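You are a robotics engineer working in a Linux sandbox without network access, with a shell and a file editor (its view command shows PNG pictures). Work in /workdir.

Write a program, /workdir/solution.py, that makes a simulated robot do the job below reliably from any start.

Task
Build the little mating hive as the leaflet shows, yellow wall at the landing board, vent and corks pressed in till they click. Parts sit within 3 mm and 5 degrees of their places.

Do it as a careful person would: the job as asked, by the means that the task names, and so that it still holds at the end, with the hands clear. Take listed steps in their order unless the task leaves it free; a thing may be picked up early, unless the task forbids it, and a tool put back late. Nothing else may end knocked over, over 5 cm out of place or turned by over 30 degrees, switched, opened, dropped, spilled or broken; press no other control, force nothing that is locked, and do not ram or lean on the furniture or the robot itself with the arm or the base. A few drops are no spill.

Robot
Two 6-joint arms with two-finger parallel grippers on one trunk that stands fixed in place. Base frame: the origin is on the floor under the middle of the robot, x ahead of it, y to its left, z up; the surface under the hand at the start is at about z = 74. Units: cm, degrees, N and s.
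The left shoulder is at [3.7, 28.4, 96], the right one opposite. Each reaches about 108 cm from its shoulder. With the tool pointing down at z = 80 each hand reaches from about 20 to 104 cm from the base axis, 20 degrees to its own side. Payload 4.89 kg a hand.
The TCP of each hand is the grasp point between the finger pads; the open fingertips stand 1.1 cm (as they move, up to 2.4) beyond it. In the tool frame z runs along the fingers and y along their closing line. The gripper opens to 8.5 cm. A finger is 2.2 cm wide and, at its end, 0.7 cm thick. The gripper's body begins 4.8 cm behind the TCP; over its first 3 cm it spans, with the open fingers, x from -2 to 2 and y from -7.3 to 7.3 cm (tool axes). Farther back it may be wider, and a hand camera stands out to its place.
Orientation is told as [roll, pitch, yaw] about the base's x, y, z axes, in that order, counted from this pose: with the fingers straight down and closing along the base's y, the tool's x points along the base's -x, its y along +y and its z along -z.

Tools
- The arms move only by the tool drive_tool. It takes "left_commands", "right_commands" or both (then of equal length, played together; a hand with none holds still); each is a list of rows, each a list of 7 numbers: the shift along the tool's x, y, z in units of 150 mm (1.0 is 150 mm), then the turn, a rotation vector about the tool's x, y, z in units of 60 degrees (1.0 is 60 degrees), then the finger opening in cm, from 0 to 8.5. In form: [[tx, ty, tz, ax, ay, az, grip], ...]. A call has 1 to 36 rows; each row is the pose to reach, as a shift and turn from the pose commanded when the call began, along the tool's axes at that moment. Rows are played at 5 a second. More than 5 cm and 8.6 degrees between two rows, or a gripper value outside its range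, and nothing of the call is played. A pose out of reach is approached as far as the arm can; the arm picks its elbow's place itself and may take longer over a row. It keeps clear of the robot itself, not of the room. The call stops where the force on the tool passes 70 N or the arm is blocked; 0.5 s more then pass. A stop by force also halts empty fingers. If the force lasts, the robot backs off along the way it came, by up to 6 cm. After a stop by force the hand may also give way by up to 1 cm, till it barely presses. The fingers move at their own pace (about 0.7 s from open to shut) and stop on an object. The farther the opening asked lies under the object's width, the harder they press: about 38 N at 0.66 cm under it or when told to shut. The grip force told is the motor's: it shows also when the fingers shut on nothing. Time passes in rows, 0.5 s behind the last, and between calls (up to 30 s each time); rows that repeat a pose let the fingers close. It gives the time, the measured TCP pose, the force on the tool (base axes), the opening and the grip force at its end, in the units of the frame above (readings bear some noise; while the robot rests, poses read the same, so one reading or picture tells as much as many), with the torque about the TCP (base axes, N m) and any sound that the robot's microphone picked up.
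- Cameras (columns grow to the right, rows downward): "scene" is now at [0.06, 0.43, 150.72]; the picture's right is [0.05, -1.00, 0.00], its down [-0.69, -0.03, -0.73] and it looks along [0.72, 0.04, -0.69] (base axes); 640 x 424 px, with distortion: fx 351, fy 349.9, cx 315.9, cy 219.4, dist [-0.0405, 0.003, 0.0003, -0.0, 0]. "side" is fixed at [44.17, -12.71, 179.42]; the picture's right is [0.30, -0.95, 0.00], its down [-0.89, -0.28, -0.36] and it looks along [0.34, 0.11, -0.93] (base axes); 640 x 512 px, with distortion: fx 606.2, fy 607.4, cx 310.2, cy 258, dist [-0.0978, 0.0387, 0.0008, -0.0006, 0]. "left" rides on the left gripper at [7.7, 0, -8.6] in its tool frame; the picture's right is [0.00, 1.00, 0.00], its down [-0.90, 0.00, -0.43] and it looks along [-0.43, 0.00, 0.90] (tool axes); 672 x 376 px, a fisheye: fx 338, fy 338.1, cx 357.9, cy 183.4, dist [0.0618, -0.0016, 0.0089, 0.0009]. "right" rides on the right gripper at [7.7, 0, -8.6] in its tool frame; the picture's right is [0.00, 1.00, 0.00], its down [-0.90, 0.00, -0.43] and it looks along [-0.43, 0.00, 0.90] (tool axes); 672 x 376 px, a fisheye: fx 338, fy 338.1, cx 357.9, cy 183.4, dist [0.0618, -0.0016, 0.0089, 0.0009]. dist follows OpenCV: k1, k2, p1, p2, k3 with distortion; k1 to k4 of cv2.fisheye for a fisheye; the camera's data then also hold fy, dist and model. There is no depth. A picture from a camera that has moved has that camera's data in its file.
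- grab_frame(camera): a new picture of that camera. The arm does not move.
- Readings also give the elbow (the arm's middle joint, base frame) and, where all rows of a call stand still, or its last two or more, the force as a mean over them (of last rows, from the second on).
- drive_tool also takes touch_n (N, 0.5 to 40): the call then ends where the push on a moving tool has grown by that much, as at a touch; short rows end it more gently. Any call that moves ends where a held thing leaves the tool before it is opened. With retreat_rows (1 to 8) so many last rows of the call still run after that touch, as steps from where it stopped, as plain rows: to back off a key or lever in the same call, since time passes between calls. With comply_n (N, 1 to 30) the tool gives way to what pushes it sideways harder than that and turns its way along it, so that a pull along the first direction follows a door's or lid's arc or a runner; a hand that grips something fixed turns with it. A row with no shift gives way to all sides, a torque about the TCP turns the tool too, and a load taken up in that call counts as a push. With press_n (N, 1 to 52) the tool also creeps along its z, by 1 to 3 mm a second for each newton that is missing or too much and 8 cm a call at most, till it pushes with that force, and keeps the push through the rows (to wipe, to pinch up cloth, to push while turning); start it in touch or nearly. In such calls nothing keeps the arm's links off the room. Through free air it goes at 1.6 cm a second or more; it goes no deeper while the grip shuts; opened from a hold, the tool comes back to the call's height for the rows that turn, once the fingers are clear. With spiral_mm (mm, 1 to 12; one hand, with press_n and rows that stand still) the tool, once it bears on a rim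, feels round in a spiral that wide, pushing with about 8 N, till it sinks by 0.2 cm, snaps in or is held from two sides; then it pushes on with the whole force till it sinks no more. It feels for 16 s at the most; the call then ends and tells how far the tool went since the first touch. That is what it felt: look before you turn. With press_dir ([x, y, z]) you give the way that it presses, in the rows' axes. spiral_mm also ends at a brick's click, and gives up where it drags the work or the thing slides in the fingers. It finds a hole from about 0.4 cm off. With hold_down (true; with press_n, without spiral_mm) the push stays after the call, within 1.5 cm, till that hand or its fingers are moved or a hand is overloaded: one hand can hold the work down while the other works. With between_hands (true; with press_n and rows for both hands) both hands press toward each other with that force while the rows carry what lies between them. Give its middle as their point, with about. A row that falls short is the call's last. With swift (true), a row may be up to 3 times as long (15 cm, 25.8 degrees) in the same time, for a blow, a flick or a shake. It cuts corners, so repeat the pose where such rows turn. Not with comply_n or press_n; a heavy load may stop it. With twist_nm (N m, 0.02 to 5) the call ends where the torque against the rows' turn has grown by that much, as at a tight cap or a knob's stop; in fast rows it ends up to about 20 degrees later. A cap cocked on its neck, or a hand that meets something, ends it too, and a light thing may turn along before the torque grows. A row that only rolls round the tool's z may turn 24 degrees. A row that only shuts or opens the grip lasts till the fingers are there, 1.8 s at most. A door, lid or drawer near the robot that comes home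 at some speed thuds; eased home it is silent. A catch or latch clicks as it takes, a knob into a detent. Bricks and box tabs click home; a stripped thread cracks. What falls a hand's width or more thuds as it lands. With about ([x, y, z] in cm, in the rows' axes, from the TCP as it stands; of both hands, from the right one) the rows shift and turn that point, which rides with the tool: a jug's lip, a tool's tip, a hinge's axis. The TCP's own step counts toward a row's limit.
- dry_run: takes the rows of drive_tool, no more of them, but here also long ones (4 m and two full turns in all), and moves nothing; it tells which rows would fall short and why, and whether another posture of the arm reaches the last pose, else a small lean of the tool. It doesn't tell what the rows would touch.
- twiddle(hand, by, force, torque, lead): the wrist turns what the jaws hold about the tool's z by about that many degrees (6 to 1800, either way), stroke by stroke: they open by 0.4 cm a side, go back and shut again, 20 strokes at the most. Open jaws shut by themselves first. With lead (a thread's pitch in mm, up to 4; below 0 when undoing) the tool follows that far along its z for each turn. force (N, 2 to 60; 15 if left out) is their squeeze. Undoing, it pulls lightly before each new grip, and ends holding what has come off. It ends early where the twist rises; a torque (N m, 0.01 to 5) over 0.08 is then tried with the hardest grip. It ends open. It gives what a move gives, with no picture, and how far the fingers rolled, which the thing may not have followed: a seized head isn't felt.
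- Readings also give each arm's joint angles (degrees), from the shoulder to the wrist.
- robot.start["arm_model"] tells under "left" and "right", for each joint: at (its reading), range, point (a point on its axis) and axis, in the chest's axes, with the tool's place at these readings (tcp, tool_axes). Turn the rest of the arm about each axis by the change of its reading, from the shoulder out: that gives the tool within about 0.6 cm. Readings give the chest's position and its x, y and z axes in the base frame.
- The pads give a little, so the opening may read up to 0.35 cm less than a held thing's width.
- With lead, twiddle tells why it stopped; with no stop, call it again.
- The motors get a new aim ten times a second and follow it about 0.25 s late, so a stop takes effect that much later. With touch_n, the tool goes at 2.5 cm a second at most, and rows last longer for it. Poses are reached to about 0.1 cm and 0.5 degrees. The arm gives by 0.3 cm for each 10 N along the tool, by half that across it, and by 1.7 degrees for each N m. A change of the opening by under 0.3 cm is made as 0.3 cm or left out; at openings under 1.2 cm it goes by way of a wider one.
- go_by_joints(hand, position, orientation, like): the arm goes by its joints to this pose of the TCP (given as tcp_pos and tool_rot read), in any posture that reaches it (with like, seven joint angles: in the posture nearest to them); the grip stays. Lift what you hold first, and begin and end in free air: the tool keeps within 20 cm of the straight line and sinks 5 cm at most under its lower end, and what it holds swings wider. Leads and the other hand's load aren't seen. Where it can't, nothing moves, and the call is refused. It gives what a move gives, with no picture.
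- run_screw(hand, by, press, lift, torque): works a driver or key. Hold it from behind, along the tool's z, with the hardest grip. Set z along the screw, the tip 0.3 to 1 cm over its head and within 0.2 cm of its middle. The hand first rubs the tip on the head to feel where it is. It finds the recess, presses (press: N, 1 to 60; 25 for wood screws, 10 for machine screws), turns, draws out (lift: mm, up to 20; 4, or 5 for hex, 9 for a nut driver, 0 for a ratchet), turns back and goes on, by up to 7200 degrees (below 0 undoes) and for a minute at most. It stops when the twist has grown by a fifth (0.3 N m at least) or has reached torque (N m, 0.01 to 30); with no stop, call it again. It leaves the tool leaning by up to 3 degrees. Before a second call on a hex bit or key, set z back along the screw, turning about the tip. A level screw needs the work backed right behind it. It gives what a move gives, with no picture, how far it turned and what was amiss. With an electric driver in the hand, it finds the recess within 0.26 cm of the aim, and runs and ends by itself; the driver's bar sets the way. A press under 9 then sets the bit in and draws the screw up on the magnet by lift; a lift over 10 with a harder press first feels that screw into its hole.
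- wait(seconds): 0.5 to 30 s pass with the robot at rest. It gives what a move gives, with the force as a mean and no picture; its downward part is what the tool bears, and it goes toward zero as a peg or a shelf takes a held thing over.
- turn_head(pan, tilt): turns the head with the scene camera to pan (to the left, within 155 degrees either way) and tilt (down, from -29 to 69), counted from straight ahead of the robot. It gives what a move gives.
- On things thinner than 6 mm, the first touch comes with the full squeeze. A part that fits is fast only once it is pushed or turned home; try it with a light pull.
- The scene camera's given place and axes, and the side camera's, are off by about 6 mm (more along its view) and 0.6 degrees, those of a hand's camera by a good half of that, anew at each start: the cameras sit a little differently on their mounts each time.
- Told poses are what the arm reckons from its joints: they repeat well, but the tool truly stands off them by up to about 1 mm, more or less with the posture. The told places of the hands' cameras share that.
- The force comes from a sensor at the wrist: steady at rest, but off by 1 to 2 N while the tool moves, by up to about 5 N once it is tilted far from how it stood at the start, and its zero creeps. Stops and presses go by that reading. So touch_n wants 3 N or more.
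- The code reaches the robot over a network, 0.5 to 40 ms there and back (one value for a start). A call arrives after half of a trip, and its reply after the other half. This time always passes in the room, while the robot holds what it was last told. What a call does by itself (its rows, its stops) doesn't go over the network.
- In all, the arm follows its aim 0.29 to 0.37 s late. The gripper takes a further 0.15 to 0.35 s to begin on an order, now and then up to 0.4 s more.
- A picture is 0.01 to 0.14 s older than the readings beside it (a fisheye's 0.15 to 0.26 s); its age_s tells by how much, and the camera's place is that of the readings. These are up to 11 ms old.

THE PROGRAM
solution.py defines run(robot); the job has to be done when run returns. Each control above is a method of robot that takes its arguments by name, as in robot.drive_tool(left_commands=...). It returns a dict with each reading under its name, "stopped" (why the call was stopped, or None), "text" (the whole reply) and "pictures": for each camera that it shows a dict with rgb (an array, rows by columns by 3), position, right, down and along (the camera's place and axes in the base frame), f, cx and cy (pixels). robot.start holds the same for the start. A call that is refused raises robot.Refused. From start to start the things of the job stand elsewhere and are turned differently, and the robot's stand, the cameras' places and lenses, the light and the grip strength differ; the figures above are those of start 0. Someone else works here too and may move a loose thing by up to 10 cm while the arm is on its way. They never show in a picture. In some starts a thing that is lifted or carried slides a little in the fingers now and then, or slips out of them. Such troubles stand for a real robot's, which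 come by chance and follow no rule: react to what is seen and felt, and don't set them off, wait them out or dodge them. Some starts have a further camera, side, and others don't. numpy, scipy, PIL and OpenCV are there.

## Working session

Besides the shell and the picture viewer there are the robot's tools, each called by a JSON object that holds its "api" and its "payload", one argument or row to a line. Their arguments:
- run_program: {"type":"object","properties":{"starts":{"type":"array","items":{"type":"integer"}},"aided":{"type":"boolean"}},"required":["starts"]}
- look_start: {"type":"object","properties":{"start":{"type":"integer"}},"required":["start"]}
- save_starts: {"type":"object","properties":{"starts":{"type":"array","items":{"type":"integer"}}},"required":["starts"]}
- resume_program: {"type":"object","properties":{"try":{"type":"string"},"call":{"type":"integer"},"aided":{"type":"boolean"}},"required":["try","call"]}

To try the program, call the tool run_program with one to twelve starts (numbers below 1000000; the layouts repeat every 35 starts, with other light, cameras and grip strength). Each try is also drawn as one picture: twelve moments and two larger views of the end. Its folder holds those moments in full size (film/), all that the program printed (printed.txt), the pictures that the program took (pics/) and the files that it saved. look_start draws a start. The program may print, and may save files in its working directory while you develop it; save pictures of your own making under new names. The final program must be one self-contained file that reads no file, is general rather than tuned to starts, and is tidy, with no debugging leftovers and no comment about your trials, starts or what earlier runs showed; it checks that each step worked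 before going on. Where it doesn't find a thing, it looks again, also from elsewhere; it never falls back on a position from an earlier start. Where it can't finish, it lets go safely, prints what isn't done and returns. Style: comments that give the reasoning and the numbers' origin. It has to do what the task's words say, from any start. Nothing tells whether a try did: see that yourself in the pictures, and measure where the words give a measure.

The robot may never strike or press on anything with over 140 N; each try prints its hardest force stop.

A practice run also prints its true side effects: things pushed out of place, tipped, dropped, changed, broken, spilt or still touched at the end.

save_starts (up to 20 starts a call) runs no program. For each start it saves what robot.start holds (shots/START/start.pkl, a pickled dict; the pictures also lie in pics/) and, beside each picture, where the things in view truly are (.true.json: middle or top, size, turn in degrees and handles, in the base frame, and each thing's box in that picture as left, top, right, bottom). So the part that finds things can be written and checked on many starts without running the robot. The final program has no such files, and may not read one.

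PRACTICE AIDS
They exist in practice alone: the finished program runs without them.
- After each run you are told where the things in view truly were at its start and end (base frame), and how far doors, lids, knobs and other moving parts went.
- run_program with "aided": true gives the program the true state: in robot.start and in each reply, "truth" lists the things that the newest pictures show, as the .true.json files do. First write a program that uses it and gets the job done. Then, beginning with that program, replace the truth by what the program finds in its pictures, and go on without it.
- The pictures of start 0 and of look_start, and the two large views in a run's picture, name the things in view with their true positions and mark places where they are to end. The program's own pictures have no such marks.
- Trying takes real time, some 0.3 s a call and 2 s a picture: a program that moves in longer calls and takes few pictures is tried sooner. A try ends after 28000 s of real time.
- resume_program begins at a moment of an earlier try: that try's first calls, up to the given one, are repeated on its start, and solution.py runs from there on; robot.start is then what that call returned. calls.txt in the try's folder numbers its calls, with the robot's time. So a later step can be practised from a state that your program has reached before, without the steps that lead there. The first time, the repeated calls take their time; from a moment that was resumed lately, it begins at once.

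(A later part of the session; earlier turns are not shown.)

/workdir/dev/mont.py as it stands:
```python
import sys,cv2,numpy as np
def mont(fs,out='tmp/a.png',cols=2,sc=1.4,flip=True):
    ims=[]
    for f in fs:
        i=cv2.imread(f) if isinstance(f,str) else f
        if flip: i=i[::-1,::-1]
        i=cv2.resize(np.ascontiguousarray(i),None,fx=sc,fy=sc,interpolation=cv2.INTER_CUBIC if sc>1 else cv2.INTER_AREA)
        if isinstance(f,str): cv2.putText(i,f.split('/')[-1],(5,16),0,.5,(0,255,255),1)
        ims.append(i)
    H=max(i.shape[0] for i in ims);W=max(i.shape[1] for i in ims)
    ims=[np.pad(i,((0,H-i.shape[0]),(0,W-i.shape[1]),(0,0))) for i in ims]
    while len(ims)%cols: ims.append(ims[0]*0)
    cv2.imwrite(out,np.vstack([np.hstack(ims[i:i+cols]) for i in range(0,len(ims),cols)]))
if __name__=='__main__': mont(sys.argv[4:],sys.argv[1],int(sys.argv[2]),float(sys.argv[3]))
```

```bash
cd /workdir; cut -c1-210 runs/025_start140/log.txt | sed -n '/STEP 4/,$p' | head -120
```

```text
187 STEP 4 yellow wall t=697
188 PLAN yellow wall (84.29 -15.63 74.50 y-179.9) right grip [0.   0.   8.83] tilt 0 drop 0 cost 0.5
190   sight#190 yellow wall  sup 0.76 hits 153 [0.01 0.03 0.   0.   0.   0.01] TRUE-est [0.08 0.04 0.  ] yaw -0.1 tilt 0 (est 0.0) z [74.5, 84.1]
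198   sight#198 floor  sup 0.75 hits 332 [ 0.01  0.    0.    0.    0.   -0.05] TRUE-est [ 0.16  0.06 -0.  ] yaw 0.4 tilt 0 (est 0.0) z [74.0, 87.8]
198    agree [array([ 0.16,  0.15,  0.11,  0.13, -0.2 ,  0.06])] 0.71
198   sight#198 yellow wall held sup 0.56 hits 203 + [-0.11  0.    0.14  0.16  0.29 -0.03] TRUE-est [ 0.1   0.08 -0.17] yaw 0.2 tilt 0 (est 0.3) z [91.9, 101.5]
198    slid 0.56 [-0.11 -0.    0.16  0.15  0.36 -0.02] TRUE-est [ 0.11  0.08 -0.18] yaw 0.2 tilt 0 (est 0.4) z [91.9, 101.5]
212    bears -0.05 [  0.87   0.48   3.79   2.18 -24.99   4.  ] 0.47 0.0 [0. 0.]
216   sight#216 floor  sup 0.70 hits 301 [-0.02  0.01 -0.    0.    0.   -0.02] TRUE-est [ 0.18  0.06 -0.  ] yaw 0.4 tilt 0 (est 0.0) z [74.0, 87.8]
216    agree [array([ 0.18,  0.14,  0.15,  0.12, -0.22,  0.02])] 0.73
216   sight#216 yellow wall  sup 0.67 hits 240 + [ 0.01  0.02  0.   -0.   -0.    0.15] TRUE-est [ 0.1   0.04 -0.  ] yaw 0.3 tilt 0 (est 0.0) z [75.6, 85.2]
216    slid 0.69 [ 0.    0.03 -0.63  0.36  0.21  0.16] TRUE-est [0.09 0.06 0.04] yaw 0.3 tilt 0 (est 0.4) z [75.6, 85.2]
216    off seat 0.05 yellow wall TRUE [-0.1  0.   0. ] yaw 0.0 tilt 0
216 STEP 5 gate t=767
217 PLAN gate (65.27 -8.90 74.40 y90.3) left grip [-0.   -1.51  5.65] tilt -17 drop 2.3 cost 1.0
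220   sight#220 gate  sup 0.49 hits 61 [ 0.02  0.31 -0.    0.    0.   -0.68] TRUE-est [-0.11 -0.23  0.  ] yaw 0.3 tilt 0 (est 0.0) z [74.4, 80.0]
229   sight#229 floor  sup 0.69 hits 447 [ 0.2   0.05  0.   -0.   -0.    0.03] TRUE-est [-0.03  0.01 -0.  ] yaw 0.4 tilt 0 (est 0.0) z [74.0, 87.8]
229    agree [array([ 0.12,  0.07, -0.12,  0.17, -0.14, -0.  ])] 0.68
229   sight#229 gate held sup 0.58 hits 184 + [ 0.16 -0.24  0.17 -0.42 -0.22 -0.09] TRUE-est [-0.02 -0.06 -0.05] yaw 0.6 tilt 0 (est 0.6) z [83.8, 89.5]
229    slid 0.58 [ 0.16 -0.28  0.17 -0.96 -0.2  -0.07] TRUE-est [-0.02 -0.05 -0.05] yaw 0.5 tilt 0 (est 1.2) z [83.8, 89.5]
237    bears 3.65 [ 1.28 -0.43  6.14 18.03 -4.87 -5.  ] -0.12 0.0 [0. 0.]
242    bears 3.05 [ 0.31 -3.33  5.51 15.03 -3.9  -9.  ] 0.15 0.0 [0.1 0.1]
246    bears 2.6 [-0.23  1.58  6.31 28.99  1.2  -1.  ] 0.0 0.0 [-0.1 -0.1]
247    bears 2.6 [-0.64  3.08  6.24 29.99  1.21  1.  ] 0.13 0.0 [-0.2 -0.2]
248    bears 2.6 [ 0.07 -0.2   6.63 15.01 -1.9  -4.  ] 0.08 0.0 [0. 0.]
249    bears 2.6 [ 0.88 -4.04  6.78  1.01 -0.99 -4.  ] -0.21 0.0 [0.2 0.2]
250    bears 2.6 [ 1.14 -5.53  6.54  3.    0.02  1.  ] -0.35 0.0 [0.3 0.3]
251    bears 2.6 [ -0.53  -1.08   5.84   6.1  -14.96 -48.  ] 1.13 0.05 [0.1 0.3]
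253    bears 2.45 [  0.39   0.56   8.15  -1.67 -47.01  16.  ] 2.04 0.0 [0.1 0.1]
254    bears 2.45 [ 3.44  0.25  7.55 -0.94 -8.01 56.  ] -0.52 -0.05 [ 0.1 -0.1]
255    bears 2.45 [ -1.99   1.45   7.2    6.26 -36.96 -42.  ] 2.45 0.0 [-0.1 -0.1]
256    bears 2.45 [ 2.64  3.3   7.96 16.03 -3.89 41.  ] -0.48 -0.05 [-0.1 -0.3]
257    bears 2.45 [ -0.98   4.32   6.25   8.08 -10.94 -46.  ] 0.96 0.0 [-0.3 -0.3]
258    bears 2.45 [  0.3    0.43   6.23   4.13 -18.97 -72.  ] 1.03 -0.05 [-0.3 -0.1]
259    bears 2.45 [ -0.67   0.29   5.98   3.13 -17.98 -97.  ] 1.34 -0.1 [-0.3  0.1]
260    bears 2.45 [  1.9    1.61   6.12   7.15 -21.95 -29.  ] 0.71 -0.15 [-0.3  0. ]
262    STOP stopped in row 10 (left hand): the held thing left the tool; the commanded pose is now the measured one
262    TROUBLE the part slipped out of the left hand
271   sight#271 floor  sup 0.52 hits 1942 + [-0.29  0.11 -0.   -0.   -0.    3.44] TRUE-est [-0.02  0.09 -0.  ] yaw -0.0 tilt 0 (est 0.0) z [74.0, 87.8]
271   sight#271 crown board  sup 0.76 hits 1246 + [-0.03 -0.05  0.    0.    0.   -0.06] TRUE-est [0.04 0.2  0.  ] yaw -0.3 tilt 0 (est 0.0) z [74.0, 76.2]
271   sight#271 cork  sup 0.65 hits 149 + [-0.1   0.05  0.    0.    0.   -0.  ] TRUE-est [-0.22  9.47  0.  ] yaw 29.1 tilt 0 (est 0.0) z [74.0, 76.0]
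271   guess gate [73.93  8.26 82.44] up [0.97 0.   0.23] sup 0.32 hits 173 TRUE-est [-0.48  6.61  1.9 ] yaw -6.1 tilt 82 (est 76.5) z [75.6, 77.4]
281   guess gate [77.19  9.35 77.06] up [-0.08 -0.98  0.18] sup 0.54 hits 269 TRUE-est [-0.22  0.55  0.04] yaw 1.3 tilt 82 (est 79.7) z [75.6, 77.4]
281   guess gate [76.35  2.2  78.38] up [-0.97 -0.1  -0.22] sup 0.30 hits 120 TRUE-est [ 0.65  7.18 -1.23] yaw -38.5 tilt 82 (est 102.7) z [75.6, 77.4]
281   sight#281 floor  sup 0.53 hits 1951 + [-0.    0.   -0.   -0.   -0.    0.01] TRUE-est [-0.02  0.09 -0.  ] yaw -0.1 tilt 0 (est 0.0) z [74.0, 87.8]
281   sight#281 crown board  sup 0.76 hits 1246 + [0. 0. 0. 0. 0. 0.] TRUE-est [0.04 0.2  0.  ] yaw -0.3 tilt 0 (est 0.0) z [74.0, 76.2]
281   sight#281 cork  sup 0.65 hits 149 + [ 0.  0.  0.  0.  0. -0.] TRUE-est [-0.22  9.47  0.  ] yaw 29.1 tilt 0 (est 0.0) z [74.0, 76.0]
281    TROUBLE the gate is lost, or lies where no hand gets hold of it
298   sight#298 roof  sup 0.65 hits 1256 + [ 0.    0.   -0.    0.    0.   -0.01] TRUE-est [ 0.06 -0.19  0.05] yaw -0.3 tilt 0 (est 0.0) z [74.0, 79.8]
298   sight#298 floor  sup 0.52 hits 2301 + [-0.04  0.02 -0.    0.    0.   -0.02] TRUE-est [ 0.01  0.07 -0.  ] yaw -0.0 tilt 0 (est 0.0) z [74.0, 87.8]
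298   sight#298 crown board  sup 0.63 hits 1262 + [0.03 0.04 0.   0.   0.   0.06] TRUE-est [0.02 0.16 0.  ] yaw -0.3 tilt 0 (est 0.0) z [74.0, 76.2]
298   sight#298 feeder  sup 0.78 hits 410 + [-0.01 -0.    0.    0.    0.    0.24] TRUE-est [-0.19  0.04  0.  ] yaw -0.2 tilt 0 (est 0.0) z [74.0, 83.4]
298   sight#298 excluder  sup 0.67 hits 364 + [ 0.03 -0.03  0.    0.    0.    0.08] TRUE-est [-0.09  0.15 -0.05] yaw -0.2 tilt 0 (est 0.0) z [74.7, 84.2]
298   sight#298 frame  sup 0.65 hits 614 + [ 0.03  0.   -0.    0.    0.   -0.  ] TRUE-est [-0.15 -0.07  0.  ] yaw -0.1 tilt 0 (est 0.0) z [75.8, 84.2]
298   sight#298 frame  sup 0.78 hits 376 + [-0.02  0.02  0.    0.    0.   -0.11] TRUE-est [0.14 0.04 0.  ] yaw 0.1 tilt 0 (est 0.0) z [75.8, 84.2]
298   sight#298 frame  sup 0.62 hits 417 + [ 0.   -0.02 -0.    0.    0.    0.01] TRUE-est [0.11 0.09 0.  ] yaw -0.1 tilt 0 (est 0.0) z [75.8, 84.2]
298   sight#298 frame  sup 0.69 hits 359 + [ 0.01  0.01  0.    0.    0.   -0.08] TRUE-est [-0.12 -0.07  0.  ] yaw -0.0 tilt 0 (est 0.0) z [75.8, 84.2]
298   sight#298 cork  sup 0.67 hits 122 + [ 0.02 -0.06  0.    0.    0.    0.  ] TRUE-est [-0.24  9.52  0.  ] yaw 29.1 tilt 0 (est 0.0) z [74.0, 76.0]
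298   sight#298 cork  sup 0.67 hits 163 + [-0.    0.01  0.    0.    0.    0.  ] TRUE-est [-0.02 -0.18  0.  ] yaw 30.8 tilt 0 (est 0.0) z [74.0, 76.0]
298   sight#298 gate  sup 0.46 hits 230 + [-0.11  0.    0.12 -0.02  0.1  -0.02] TRUE-est [-0.12  0.54 -0.09] yaw 1.4 tilt 82 (est 79.7) z [75.6, 77.4]
298    TROUBLE the gate is lost, or lies where no hand gets hold of it
316   sight#316 roof  sup 0.64 hits 1219 + [ 0.01  0.   -0.    0.    0.    0.02] TRUE-est [ 0.04 -0.19  0.05] yaw -0.4 tilt 0 (est 0.0) z [74.0, 79.8]
316   sight#316 floor  sup 0.50 hits 2247 + [ 0.    0.01  0.    0.    0.   -0.05] TRUE-est [ 0.01  0.06 -0.  ] yaw 0.0 tilt 0 (est 0.0) z [74.0, 87.8]
316   sight#316 crown board  sup 0.62 hits 1244 + [-0.01 -0.    0.    0.    0.   -0.  ] TRUE-est [0.02 0.16 0.  ] yaw -0.3 tilt 0 (est 0.0) z [74.0, 76.2]
316   sight#316 feeder  sup 0.76 hits 415 + [ 0.02  0.03 -0.    0.    0.    0.03] TRUE-est [-0.21  0.01  0.  ] yaw -0.2 tilt 0 (est 0.0) z [74.0, 83.4]
316   sight#316 excluder  sup 0.65 hits 364 + [ 0.02  0.03  0.    0.    0.   -0.  ] TRUE-est [-0.1   0.13 -0.05] yaw -0.2 tilt 0 (est 0.0) z [74.7, 84.2]
316   sight#316 frame  sup 0.65 hits 611 + [-0.   -0.02  0.    0.    0.   -0.02] TRUE-est [-0.15 -0.05  0.  ] yaw -0.0 tilt 0 (est 0.0) z [75.8, 84.2]
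316   sight#316 frame  sup 0.80 hits 376 + [ 0.03 -0.01 -0.    0.    0.    0.04] TRUE-est [0.12 0.06 0.  ] yaw 0.0 tilt 0 (est 0.0) z [75.8, 84.2]
316   sight#316 frame  sup 0.59 hits 399 + [ 0.01 -0.    0.    0.    0.   -0.01] TRUE-est [0.1  0.09 0.  ] yaw -0.1 tilt 0 (est 0.0) z [75.8, 84.2]
316   sight#316 frame  sup 0.68 hits 343 + [ 0.   -0.02 -0.    0.    0.    0.08] TRUE-est [-0.12 -0.05  0.  ] yaw -0.1 tilt 0 (est 0.0) z [75.8, 84.2]
316   sight#316 cork  sup 0.71 hits 129 + [ 0.04 -0.01 -0.    0.    0.   -0.  ] TRUE-est [-0.28  9.53  0.  ] yaw 29.1 tilt 0 (est 0.0) z [74.0, 76.0]
316   sight#316 cork  sup 0.67 hits 162 + [0.02 0.02 0.   0.   0.   0.  ] TRUE-est [-0.04 -0.19  0.  ] yaw 30.8 tilt 0 (est 0.0) z [74.0, 76.0]
316   sight#316 gate  sup 0.49 hits 261 + [-0.02  0.    0.04 -0.06  0.31 -0.06] TRUE-est [-0.11  0.54 -0.13] yaw 1.8 tilt 82 (est 79.7) z [75.6, 77.4]
316    TROUBLE the gate is lost, or lies where no hand gets hold of it
334   sight#334 roof  sup 0.66 hits 1273 + [ 0.    0.02 -0.    0.    0.    0.01] TRUE-est [ 0.04 -0.22  0.05] yaw -0.4 tilt 0 (est 0.0) z [74.0, 79.8]
334   sight#334 floor  sup 0.52 hits 2340 + [-0.02 -0.   -0.   -0.   -0.    0.02] TRUE-est [ 0.03  0.06 -0.  ] yaw -0.0 tilt 0 (est 0.0) z [74.0, 87.8]
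334   sight#334 crown board  sup 0.63 hits 1262 + [-0.02 -0.01  0.    0.    0.   -0.05] TRUE-est [0.04 0.17 0.  ] yaw -0.3 tilt 0 (est 0.0) z [74.0, 76.2]
334   sight#334 feeder  sup 0.78 hits 430 + [ 0.   -0.01  0.    0.    0.    0.  ] TRUE-est [-0.21  0.02  0.  ] yaw -0.2 tilt 0 (est 0.0) z [74.0, 83.4]
334   sight#334 excluder  sup 0.68 hits 382 + [-0.03 -0.03  0.    0.    0.   -0.  ] TRUE-est [-0.08  0.16 -0.05] yaw -0.2 tilt 0 (est 0.0) z [74.7, 84.2]
334   sight#334 frame  sup 0.64 hits 611 + [ 0.01  0.02 -0.    0.    0.   -0.01] TRUE-est [-0.16 -0.07  0.  ] yaw -0.0 tilt 0 (est 0.0) z [75.8, 84.2]
334   sight#334 frame  sup 0.80 hits 382 + [-0.04 -0.01  0.    0.    0.    0.03] TRUE-est [0.15 0.07 0.  ] yaw 0.0 tilt 0 (est 0.0) z [75.8, 84.2]
334   sight#334 frame  sup 0.61 hits 422 + [-0.03 -0.   -0.    0.    0.    0.03] TRUE-est [0.13 0.09 0.  ] yaw -0.1 tilt 0 (est 0.0) z [75.8, 84.2]
334   sight#334 frame  sup 0.69 hits 371 + [ 0.02  0.02  0.    0.    0.   -0.04] TRUE-est [-0.14 -0.07  0.  ] yaw -0.1 tilt 0 (est 0.0) z [75.8, 84.2]
334   sight#334 cork  sup 0.69 hits 124 + [-0.03  0.02  0.    0.    0.    0.  ] TRUE-est [-0.25  9.51  0.  ] yaw 29.1 tilt 0 (est 0.0) z [74.0, 76.0]
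334   sight#334 cork  sup 0.65 hits 159 + [-0.  0. -0.  0.  0. -0.] TRUE-est [-0.04 -0.19  0.  ] yaw 30.8 tilt 0 (est 0.0) z [74.0, 76.0]
334   sight#334 gate  sup 0.48 hits 253 + [-0.02 -0.01 -0.01  0.03 -0.18  0.03] TRUE-est [-0.08  0.55 -0.12] yaw 1.6 tilt 82 (est 79.7) z [75.6, 77.4]
334    TROUBLE the gate is lost, or lies where no hand gets hold of it
352   sight#352 roof  sup 0.64 hits 1231 + [-0.01 -0.02  0.    0.    0.   -0.03] TRUE-est [ 0.04 -0.19  0.05] yaw -0.4 tilt 0 (est 0.0) z [74.0, 79.8]
352   sight#352 floor  sup 0.51 hits 2291 + [ 0.02 -0.01  0.   -0.   -0.    0.  ] TRUE-est [ 0.02  0.07 -0.  ] yaw -0.0 tilt 0 (est 0.0) z [74.0, 87.8]
352   sight#352 crown board  sup 0.63 hits 1259 + [0.03 0.01 0.   0.   0.   0.02] TRUE-est [0.01 0.17 0.  ] yaw -0.3 tilt 0 (est 0.0) z [74.0, 76.2]
352   sight#352 feeder  sup 0.78 hits 427 + [-0.01 -0.01  0.    0.    0.   -0.1 ] TRUE-est [-0.2   0.03  0.  ] yaw -0.1 tilt 0 (est 0.0) z [74.0, 83.4]
352   sight#352 excluder  sup 0.69 hits 386 + [-0.01  0.03  0.    0.    0.   -0.02] TRUE-est [-0.07  0.13 -0.05] yaw -0.2 tilt 0 (est 0.0) z [74.7, 84.2]
352   sight#352 frame  sup 0.68 hits 608 + [-0.02 -0.    0.    0.    0.    0.05] TRUE-est [-0.14 -0.07  0.  ] yaw -0.1 tilt 0 (est 0.0) z [75.8, 84.2]
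352   sight#352 frame  sup 0.81 hits 384 + [ 0.02  0.02 -0.    0.    0.   -0.05] TRUE-est [0.14 0.05 0.  ] yaw 0.1 tilt 0 (est 0.0) z [75.8, 84.2]
352   sight#352 frame  sup 0.61 hits 421 + [ 0.01  0.01  0.    0.    0.   -0.03] TRUE-est [0.12 0.08 0.  ] yaw -0.1 tilt 0 (est 0.0) z [75.8, 84.2]
352   sight#352 frame  sup 0.68 hits 348 + [-0.03 -0.02  0.    0.    0.   -0.04] TRUE-est [-0.12 -0.05  0.  ] yaw -0.0 tilt 0 (est 0.0) z [75.8, 84.2]
352   sight#352 cork  sup 0.67 hits 120 + [ 0.01  0.01  0.    0.    0.   -0.  ] TRUE-est [-0.26  9.51  0.  ] yaw 29.1 tilt 0 (est 0.0) z [74.0, 76.0]
352   sight#352 cork  sup 0.65 hits 159 + [-0.01 -0.01  0.    0.    0.    0.  ] TRUE-est [-0.02 -0.19  0.  ] yaw 30.8 tilt 0 (est 0.0) z [74.0, 76.0]
352   sight#352 gate  sup 0.48 hits 251 + [ 0.04  0.   -0.01 -0.03  0.16 -0.03] TRUE-est [-0.12  0.54 -0.11] yaw 1.7 tilt 82 (est 79.7) z [75.6, 77.4]
352    TROUBLE the gate is lost, or lies where no hand gets hold of it
370   sight#370 roof  sup 0.67 hits 1275 + [-0.  0.  0.  0.  0.  0.] TRUE-est [ 0.05 -0.2   0.05] yaw -0.4 tilt 0 (est 0.0) z [74.0, 79.8]
370   sight#370 floor  sup 0.51 hits 2262 + [-0.01  0.   -0.   -0.   -0.    0.03] TRUE-est [ 0.03  0.07 -0.  ] yaw -0.0 tilt 0 (est 0.0) z [74.0, 87.8]
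370   sight#370 crown board  sup 0.64 hits 1280 + [-0.03 -0.   -0.    0.    0.    0.02] TRUE-est [0.03 0.17 0.  ] yaw -0.3 tilt 0 (est 0.0) z [74.0, 76.2]
370   sight#370 feeder  sup 0.76 hits 408 + [0.03 0.01 0.   0.   0.   0.13] TRUE-est [-0.23  0.03  0.  ] yaw -0.2 tilt 0 (est 0.0) z [74.0, 83.4]
370   sight#370 excluder  sup 0.64 hits 357 + [ 0.01 -0.02 -0.    0.    0.   -0.01] TRUE-est [-0.08  0.15 -0.05] yaw -0.2 tilt 0 (est 0.0) z [74.7, 84.2]
370   sight#370 frame  sup 0.68 hits 611 + [ 0.01  0.01 -0.    0.    0.    0.02] TRUE-est [-0.15 -0.08  0.  ] yaw -0.1 tilt 0 (est 0.0) z [75.8, 84.2]
370   sight#370 frame  sup 0.79 hits 382 + [ 0.   -0.01 -0.    0.    0.   -0.08] TRUE-est [0.14 0.06 0.  ] yaw 0.1 tilt 0 (est 0.0) z [75.8, 84.2]
370   sight#370 frame  sup 0.61 hits 419 + [ 0.   -0.01  0.    0.    0.   -0.04] TRUE-est [0.12 0.09 0.  ] yaw -0.0 tilt 0 (est 0.0) z [75.8, 84.2]
370   sight#370 frame  sup 0.67 hits 341 + [0.01 0.02 0.   0.   0.   0.08] TRUE-est [-0.13 -0.07  0.  ] yaw -0.1 tilt 0 (est 0.0) z [75.8, 84.2]
370   sight#370 cork  sup 0.68 hits 123 + [-0.01 -0.01  0.    0.    0.    0.  ] TRUE-est [-0.25  9.52  0.  ] yaw 29.1 tilt 0 (est 0.0) z [74.0, 76.0]
370   sight#370 cork  sup 0.66 hits 161 + [0.01 0.   0.   0.   0.   0.  ] TRUE-est [-0.04 -0.19  0.  ] yaw 30.8 tilt 0 (est 0.0) z [74.0, 76.0]
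370   sight#370 gate  sup 0.46 hits 257 + [-0.01 -0.01 -0.02  0.05 -0.26  0.05] TRUE-est [-0.1   0.55 -0.09] yaw 1.5 tilt 82 (est 79.7) z [75.6, 77.4]
370    TROUBLE the gate is lost, or lies where no hand gets hold of it
388   sight#388 roof  sup 0.64 hits 1235 + [ 0.    0.01 -0.    0.    0.    0.01] TRUE-est [ 0.05 -0.21  0.05] yaw -0.4 tilt 0 (est 0.0) z [74.0, 79.8]
388   sight#388 floor  sup 0.52 hits 2314 + [ 0.01 -0.01  0.   -0.   -0.    0.  ] TRUE-est [ 0.02  0.08 -0.  ] yaw -0.0 tilt 0 (est 0.0) z [74.0, 87.8]
388   sight#388 crown board  sup 0.63 hits 1261 + [ 0.01 -0.01  0.    0.    0.   -0.01] TRUE-est [0.02 0.17 0.  ] yaw -0.3 tilt 0 (est 0.0) z [74.0, 76.2]
388   sight#388 feeder  sup 0.77 hits 423 + [-0.02 -0.01  0.    0.    0.   -0.  ] TRUE-est [-0.21  0.03  0.  ] yaw -0.2 tilt 0 (est 0.0) z [74.0, 83.4]
388   sight#388 excluder  sup 0.66 hits 357 + [-0.    0.01  0.    0.    0.   -0.  ] TRUE-est [-0.08  0.14 -0.05] yaw -0.2 tilt 0 (est 0.0) z [74.7, 84.2]
388   sight#388 frame  sup 0.67 hits 606 + [-0.    0.01  0.    0.    0.   -0.02] TRUE-est [-0.14 -0.09  0.  ] yaw -0.1 tilt 0 (est 0.0) z [75.8, 84.2]
388   sight#388 frame  sup 0.78 hits 388 + [-0.    0.02  0.    0.    0.   -0.02] TRUE-est [0.14 0.04 0.  ] yaw 0.2 tilt 0 (est 0.0) z [75.8, 84.2]
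```

View /workdir/runs/025_start140/film.png

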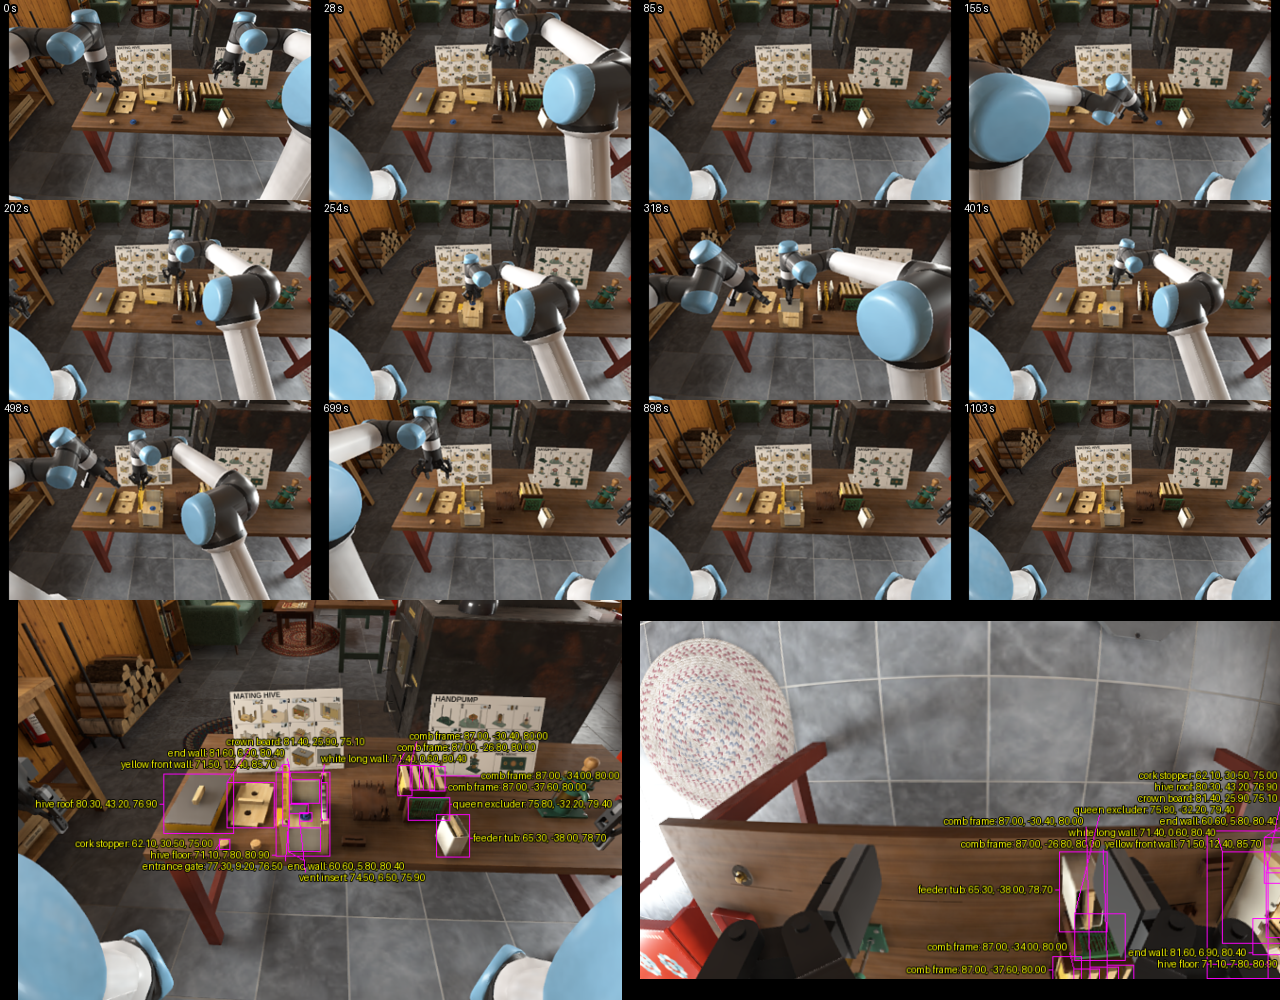

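```bash
cd /workdir && cat dev/lib.py dev/rep.py dev/bears.py; ./py dev/rep.py 025_start140 229 263 | cut -c1-220; ls runs/025_start140/pics | sed -n 55,80p
```

```text
import sys,glob,json,pickle,time
sys.path.insert(0,'/workdir/dev')
for _f in sorted(glob.glob('/workdir/src/*.py')): exec(compile(open(_f).read(),_f,'exec'),globals())
from mont import mont
np.set_printoptions(suppress=True,linewidth=200,precision=2)
class FakeArm:
    def __init__(s,side): s.side=side; s.mount=np.zeros(6)
def survey_views(run):
    log=pickle.load(open(f'/workdir/runs/{run}/log.pkl','rb')); fs=sorted(glob.glob(f'/workdir/runs/{run}/pics/*.png')); fs=[f for f in fs if '/000_' not in f]
    arms={s:FakeArm(s) for s in('left','right')}; V=[]
    for (side,p,pose,gap,truth),f in zip(log,fs):
        a=arms[side]; a.pose=pose; a.gap=gap; p['rgb']=cv2.imread(f)[:,:,::-1].copy(); V.append(View(a,p))
    return V,arms
NAMES={'hive floor':('floor',0),'yellow front wall':('yellow wall',0),'white long wall':('white wall',0),'end wall':('end wall',90),'comb frame':('frame',90),'queen excluder':('excluder',90),'feeder tub':('feeder',90),'entrance gate':('gate',0),'crown board':('crown board',0),'hive roof':('roof',0),'vent insert':('vent',0),'cork stopper':('cork',0)}
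def truth_parts(things):
    o=[]
    for t in things:
        n,dy=NAMES[t['name']]; T=frame(t['centre'][0],t['centre'][1],t['foot_top_z'][0],t['yaw']+dy)
        if n=='floor': T=T@frame(0,1.5,0)
        if n=='yellow wall': T=T@frame(0,.4,0)
        o.append(Part(n,T))
    return o
LAY=pickle.load(open('/workdir/tmp/lay.pkl','rb'))
def overlay(view,parts,z=2,scenery=None,extra=(),crop=False,col=(0,0,255)):
    im=cv2.resize(view.picture['rgb'][:,:,::-1],None,fx=z,fy=z,interpolation=cv2.INTER_CUBIC); U=[]
    for p in parts:
        e,w=visible_edges(view,p,scenery(view,p) if scenery else view.hands)
        for u in view.project(carry(p.seen_from(view),e[:,0])) if len(e) else []:
            cv2.circle(im,tuple(np.round(((u+.5)*z-.5)*8).astype(int)),6,col,-1,cv2.LINE_AA,3); U.append(u)
    for T,bx in extra:
        for u in view.project(carry(T,Shape(bx).edges[:,0])): cv2.circle(im,tuple(np.round(((u+.5)*z-.5)*8).astype(int).clip(-99999,99999)),5,(0,255,0),-1,cv2.LINE_AA,3)
    if crop and U:
        U=np.array(U); a=np.maximum((U.min(0)-15)*z,0).astype(int); b=((U.max(0)+15)*z).astype(int); im=im[a[1]:b[1],a[0]:b[0]]
    return im
LOG=[]; Part.credit=1.0
def renewb(b):
    for p in b.parts:
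        if p.name!='floor': p.shape=SHAPES[p.name]
        else: p.shape.middle,p.shape.radius=SHAPES['floor'].middle,SHAPES['floor'].radius
    if not hasattr(b,'front'): b.front=AREA[0][0]+CELL*np.median((b.margins>0)[(b.margins>0).any(1)].argmax(1))-.6; b.racks={p:solids(p.home,RACKS[p.name]) for p in b.racks}
    if isinstance(b.racks,dict): b.racks=list(b.racks.values())
    return b
def bench_for(s):
    import os
    for f in sorted(glob.glob(f'/workdir/runs/*_start{s}/surveyed.pkl'))[-1:]: return renewb(_load(f).bench)
    if os.path.exists(f'/workdir/tmp/bench{s}.pkl'):
        B=pickle.load(open(f'/workdir/tmp/bench{s}.pkl','rb'))
        for p in B.parts: p.home,p.grip,p.clicked=p.pose,None,False
        return renewb(B)
    B=Bench(); B.parts=truth_parts(LAY[s]); g=B.named('gate')[0].pose[:2,3]-[65.2,-9]
    for p in B.parts:
        if p.name in RACKS: B.racks.append(solids(p.pose,RACKS[p.name]))
    c=np.stack(np.meshgrid(*(np.arange(a,b,CELL) for a,b in zip(*AREA))),-1)
    B.margins=np.clip(np.minimum(c[...,0]-56.9-g[0],54+g[1]-c[...,1]),0,None)
    B.foreign=solids(np.eye(4),[box(100+g[0],112,-1+g[1],35+g[1],74,102),box(99+g[0],112,-70+g[1],-35+g[1],74,102)])
    rng=np.random.default_rng(s)
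    while 1:
        p=Part('cork',frame(rng.uniform(61,72)+g[0],rng.uniform(-20,35)+g[1],74))
        if clearance(p.solids(),B.standing(),5)>4: B.parts.append(p); B.front=56.9+g[0]; return B
_t=open('/workdir/dev/trace.py').read(); exec(_t[:_t.index('_run=run')],globals())
def TRACE(*a): pass
def fixview(view,B=None):
    view.image=cv2.GaussianBlur(view.picture['rgb'].astype(np.float32),(0,0),0.6)
    if not hasattr(view,'tools'): view.tools={view.arm:view.tool}; view.hands=solids(view.tool,hand_boxes(view.gap)[:-1]); view.mount=np.zeros(6)
    view.usable=np.pad(np.ones(np.subtract(view.image.shape[:2], 14), np.uint8), 7)
    view.tool=view.tools[view.arm]; return view
def loadv(f,many=False):
    B,views,part,before=_load(f); views=[fixview(v) for v in (views if isinstance(views,list) else [views])]
    return B,views if many else views[0],part,before
def run_views(run,first=0,last=9999,gap=8.53):
    """Views from a run's pics folder (tool pose from the camera's told pose)."""
    import re
    s=int(run.split('start')[-1]); arms={k:FakeArm(k) for k in SIDES}; nom={}; V=[]
    def pic(f):
        p=json.load(open(f)); p['rgb']=cv2.imread(f[:-4]+'png')[:,:,::-1].copy(); return p
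    ck=sorted(glob.glob(f'/workdir/runs/{run}/ck*.pkl'))
    for k,a in arms.items():
        a.pose,a.gap=np.eye(4),gap; t=View(a,pic(f'/workdir/runs/{run}/pics/000_{k}.json'),[a]).told
        st=pickle.load(open(f'/workdir/shots/{s}/start.pkl','rb')); r=st[k+'_tool_rot']
        nom[k]=inverse(frame(*st[k+'_tcp_pos'],r[2],r[1],r[0])@DOWN)@t
    for f in sorted(glob.glob(f'/workdir/runs/{run}/pics/*.json')):
        n,k=re.search(r'(\d+)_(\w+)\.json',f).groups()
        if int(n)>max(first,0) and int(n)<=last and k in arms:
            a=arms[k]; a.pose=View(a,pic(f),[a]).told@inverse(nom[k]); v=View(a,pic(f),[a]); v.tool=a.pose; v.n=int(n); V.append(v)
    return V,arms
import sys,re
run,a,b=sys.argv[1],int(sys.argv[2]),int(sys.argv[3]); side=sys.argv[4] if len(sys.argv)>4 else None
for l in open(f'/workdir/runs/{run}/replies.txt'):
    m=re.match(r'(\d+) ',l)
    if not m or not a<=int(m[1])<=b: continue
    s=side or ('left' if 'left' in l.split('time_s')[0] else 'right')
    g=lambda k:(re.search(k+r': (\[[^\]]*\]|[\d.]+)',l) or [0,''])[1]
    print(l.split(' time_s')[0].strip().replace('drive_tool ','').replace('_commands','')[:60],g('time_s'),g(s+'_tcp_pos'),g(s+'_tool_rot'),'F',g(s+'_contact_force'),g(s+'_mean force'),'T',g(s+'_wrist_torque'),g(s+'_finger_gap'),g(s+'_grasp_force'),l.split('head pan')[-1].split('|',1)[-1].strip()[:150] if 'head pan' in l else '')
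import sys,glob,re,collections
for f in sorted(glob.glob('runs/%s_start*/log.txt'%sys.argv[1])):
    cur=None; out=[]
    for l in open(f):
        m=re.match(r'\s*\d+ STEP (\d+) (.*) t=',l)
        if m: cur=[m.group(2),collections.Counter()]; out.append(cur)
        m=re.match(r'\s*\d+\s+bears (\S+)',l)
        if m and cur and float(m.group(1))>0.5: cur[1][round(float(m.group(1)))]+=1
    print(f[5:17],[(n,dict(c)) for n,c in out if c])
229 grab_frame {'camera': 'right'} taken    F   T    
230 {'left': 4} 556.2 [74.5, 14.5, 86.68] [0.3, -20.2, -90.6] F [0.4, 0.8, 0.5] [0.75, 0.68, 0.09] T [-0.08, 0.05, -0.03] 5.37 42.6 , tilt: [2.3, 42.9]
231 {'left': 6} 558.1 [74.5, 14.49, 86.69] [0.3, -20.2, -90.6] F [0.4, 0.7, 0.5] [0.5, 0.83, 0.39] T [-0.06, 0.05, -0.03] 5.37 42.6 , tilt: [2.3, 42.9]
232 {'left': 4, 'touch_n': 3} 559.6 [74.51, 14.49, 85.47] [0.3, -20.2, -90.6] F [0.9, 0.4, -0.3]  T [-0.07, 0.11, -0.07] 5.37 42.1 , tilt: [2.3, 42.9]
233 {'left': 6} 561.5 [74.5, 14.49, 85.37] [0.3, -20.2, -90.6] F [1.3, 0.4, 0.0] [1.05, 0.42, -0.07] T [-0.06, 0.16, -0.09] 5.37 42.8 , tilt: [2.3, 42.9]
234 {'left': 6} 563.4 [74.51, 14.52, 85.17] [0.3, -20.2, -90.6] F [0.6, 0.7, 0.2] [0.89, 0.63, -0.06] T [-0.1, 0.08, -0.06] 5.37 42.8 , tilt: [2.3, 42.9]
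235 {'left': 6} 565.3 [74.51, 14.5, 85.07] [0.3, -20.3, -90.6] F [1.0, 0.8, 0.5] [1.06, 0.86, 0.43] T [-0.12, 0.1, -0.06] 5.37 42.3 , tilt: [2.3, 42.9]
236 {'left': 6} 567.1 [74.51, 14.5, 85.04] [0.4, -20.5, -90.6] F [0.1, 0.8, 4.2] [0.06, 0.9, 4.08] T [-0.23, 0.1, -0.08] 5.37 42.2 , tilt: [2.3, 42.9]
237 {'left': 6} 569.0 [74.51, 14.51, 85.03] [0.5, -20.5, -90.7] F [-0.7, 1.0, 6.6] [-0.78, 1.27, 6.53] T [-0.24, 0.1, -0.08] 5.37 42.7 , tilt: [2.3, 42.9]
238 {'left': 6} 570.9 [74.51, 14.47, 84.81] [0.4, -20.3, -90.6] F [1.1, 2.7, 2.8] [0.44, 2.26, 3.34] T [-0.13, 0.09, -0.06] 5.37 42.6 , tilt: [2.3, 42.9]
239 {'left': 6} 572.8 [74.54, 14.46, 84.72] [0.4, -20.3, -90.6] F [0.7, 4.2, 3.7] [0.51, 4.03, 3.78] T [-0.16, 0.11, -0.07] 5.37 42.5 , tilt: [2.3, 42.9]
240 {'left': 6} 574.7 [74.52, 14.45, 84.62] [0.4, -20.4, -90.6] F [0.3, 4.1, 4.0] [0.32, 4.16, 4.35] T [-0.18, 0.09, -0.09] 5.37 42.6 , tilt: [2.3, 42.9]
241 {'left': 6} 576.6 [74.53, 14.45, 84.5] [0.4, -20.4, -90.6] F [0.4, 4.0, 4.7] [0.24, 4.18, 5.22] T [-0.2, 0.09, -0.1] 5.37 43.0 , tilt: [2.3, 42.9]
242 {'left': 6} 578.5 [74.5, 14.43, 84.39] [0.4, -20.5, -90.7] F [0.5, 3.8, 5.6] [0.21, 4.16, 5.9] T [-0.21, 0.09, -0.12] 5.37 43.0 , tilt: [2.3, 42.9]
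243 {'left': 6} 580.4 [74.52, 14.47, 84.31] [0.5, -20.7, -90.7] F [1.5, -0.8, 4.3] [1.58, -0.66, 4.26] T [-0.31, 0.01, -0.1] 5.37 43.2 , tilt: [2.3, 42.9]
244 {'left': 6} 582.2 [74.51, 14.48, 84.15] [0.5, -20.7, -90.7] F [1.1, -0.7, 4.1] [1.19, -0.87, 4.32] T [-0.33, -0.03, -0.1] 5.37 43.1 , tilt: [2.3, 42.9]
245 {'left': 6} 584.1 [74.5, 14.48, 84.05] [0.5, -20.7, -90.7] F [1.0, -1.0, 4.8] [0.97, -1.03, 4.88] T [-0.32, 0.0, -0.01] 5.37 42.6 , tilt: [2.3, 42.9]
246 {'left': 6} 586.0 [74.5, 14.5, 84.02] [0.5, -20.8, -90.7] F [0.7, -0.8, 6.8] [0.72, -0.75, 6.7] T [-0.35, 0.04, -0.04] 5.37 42.9 , tilt: [2.3, 42.9]
247 {'left': 6} 587.9 [74.5, 14.53, 84.01] [0.5, -20.8, -90.7] F [1.1, -2.3, 6.6] [1.12, -2.25, 6.63] T [-0.36, 0.04, -0.02] 5.37 42.5 , tilt: [2.3, 42.9]
248 {'left': 6} 589.8 [74.5, 14.5, 84.01] [0.4, -20.5, -90.6] F [0.4, 1.2, 7.0] [0.43, 1.03, 7.02] T [-0.21, 0.07, -0.07] 5.37 42.2 , tilt: [2.3, 42.9]
249 {'left': 6} 591.7 [74.52, 14.44, 83.99] [0.4, -20.2, -90.6] F [-0.3, 5.1, 7.2] [-0.35, 4.88, 7.17] T [-0.07, 0.06, -0.07] 5.37 42.6 , tilt: [2.3, 42.9]
250 {'left': 6} 593.6 [74.53, 14.43, 83.98] [0.3, -20.2, -90.6] F [-0.6, 6.3, 6.8] [-0.6, 6.37, 6.93] T [-0.09, 0.05, -0.02] 5.37 42.6 , tilt: [2.3, 42.9]
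251 {'left': 6} 595.4 [74.43, 14.31, 83.95] [0.4, -20.4, -89.2] F [0.0, 2.0, 7.0] [1.04, 1.91, 6.23] T [-0.12, 0.2, -0.51] 5.37 42.9 , tilt: [2.3, 42.9]
252 {'left': 6} 597.3 [74.48, 14.33, 83.95] [0.3, -20.4, -90.0] F [-0.6, -1.5, 4.9] [-0.8, -1.32, 4.84] T [-0.06, 0.16, 0.37] 5.37 42.5 , tilt: [2.3, 42.9]
253 {'left': 6} 599.2 [74.49, 14.33, 83.94] [0.3, -20.4, -90.1] F [1.6, 0.1, 8.4] [0.11, 0.27, 8.54] T [-0.04, 0.52, 0.13] 5.37 42.9 , tilt: [2.3, 42.9]
254 {'left': 6} 601.1 [74.57, 14.48, 83.94] [0.3, -20.5, -91.6] F [-2.8, 0.4, 7.9] [-2.94, 0.6, 7.94] T [-0.05, 0.13, 0.53] 5.37 42.6 , tilt: [2.3, 42.9]
255 {'left': 6} 603.0 [74.51, 14.51, 83.92] [0.5, -20.7, -91.2] F [1.1, -0.2, 9.3] [2.48, -0.63, 7.59] T [-0.12, 0.42, -0.45] 5.37 42.5 , tilt: [2.3, 42.9]
256 {'left': 6} 604.9 [74.56, 14.56, 83.92] [0.4, -20.5, -91.9] F [-2.3, -2.3, 8.4] [-2.16, -2.45, 8.35] T [-0.22, 0.09, 0.38] 5.37 42.9 , tilt: [2.3, 42.9]
257 {'left': 6} 606.8 [74.53, 14.6, 83.9] [0.5, -20.5, -91.5] F [1.1, -3.3, 7.0] [1.45, -3.5, 6.64] T [-0.14, 0.16, -0.49] 5.37 43.0 , tilt: [2.3, 42.9]
258 {'left': 6} 608.6 [74.48, 14.64, 83.89] [0.5, -20.5, -89.7] F [0.2, 0.5, 6.5] [0.2, 0.4, 6.62] T [-0.1, 0.24, -0.75] 5.37 43.0 , tilt: [2.3, 42.9]
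259 {'left': 6} 610.5 [74.47, 14.53, 83.9] [0.5, -20.4, -88.0] F [1.0, 0.8, 6.5] [1.17, 0.54, 6.37] T [-0.09, 0.23, -1.0] 5.37 43.1 , tilt: [2.3, 42.9]
260 {'left': 6} 612.4 [74.49, 14.54, 83.88] [0.3, -20.5, -87.9] F [-0.9, -0.7, 6.3] [-1.41, -0.77, 6.51] T [-0.13, 0.27, -0.32] 5.37 42.5 , tilt: [2.3, 42.9]
261 {'left': 6} 614.3 [74.52, 14.63, 86.67] [0.5, -20.4, -87.5] F [0.5, 1.1, -2.1] [0.64, 0.83, -1.7] T [-0.11, 0.06, -0.12] 5.37 42.6 , tilt: [2.3, 42.9]
262 {'left': 13} 617.0 [74.74, 14.95, 89.27] [0.5, -17.3, -90.4] F [0.5, 0.6, -0.3] [2.39, 4.77, 13.34] T [-0.11, 0.04, -0.06] 0.0 8.7 stopped in row 10 (left hand): the held thing left the tool; the commanded pose is no
263 {'right': 25} 622.7 [37.86, -53.95, 107.97] [0.0, 0.2, -0.2] F [1.5, -0.2, -0.3] [1.0, -0.49, -0.18] T [0.04, 0.24, 0.03] 8.51 0.0 , tilt: [2.3, 42.9]
094_right.json
094_right.png
095_left.json
095_left.png
101_right.json
101_right.png
105_right.json
105_right.png
114_right.json
114_right.png
115_left.json
115_left.png
123_right.json
123_right.png
124_left.json
124_left.png
128_right.json
128_right.png
136_right.json
136_right.png
137_left.json
137_left.png
154_right.json
154_right.png
155_left.json
155_left.png
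```

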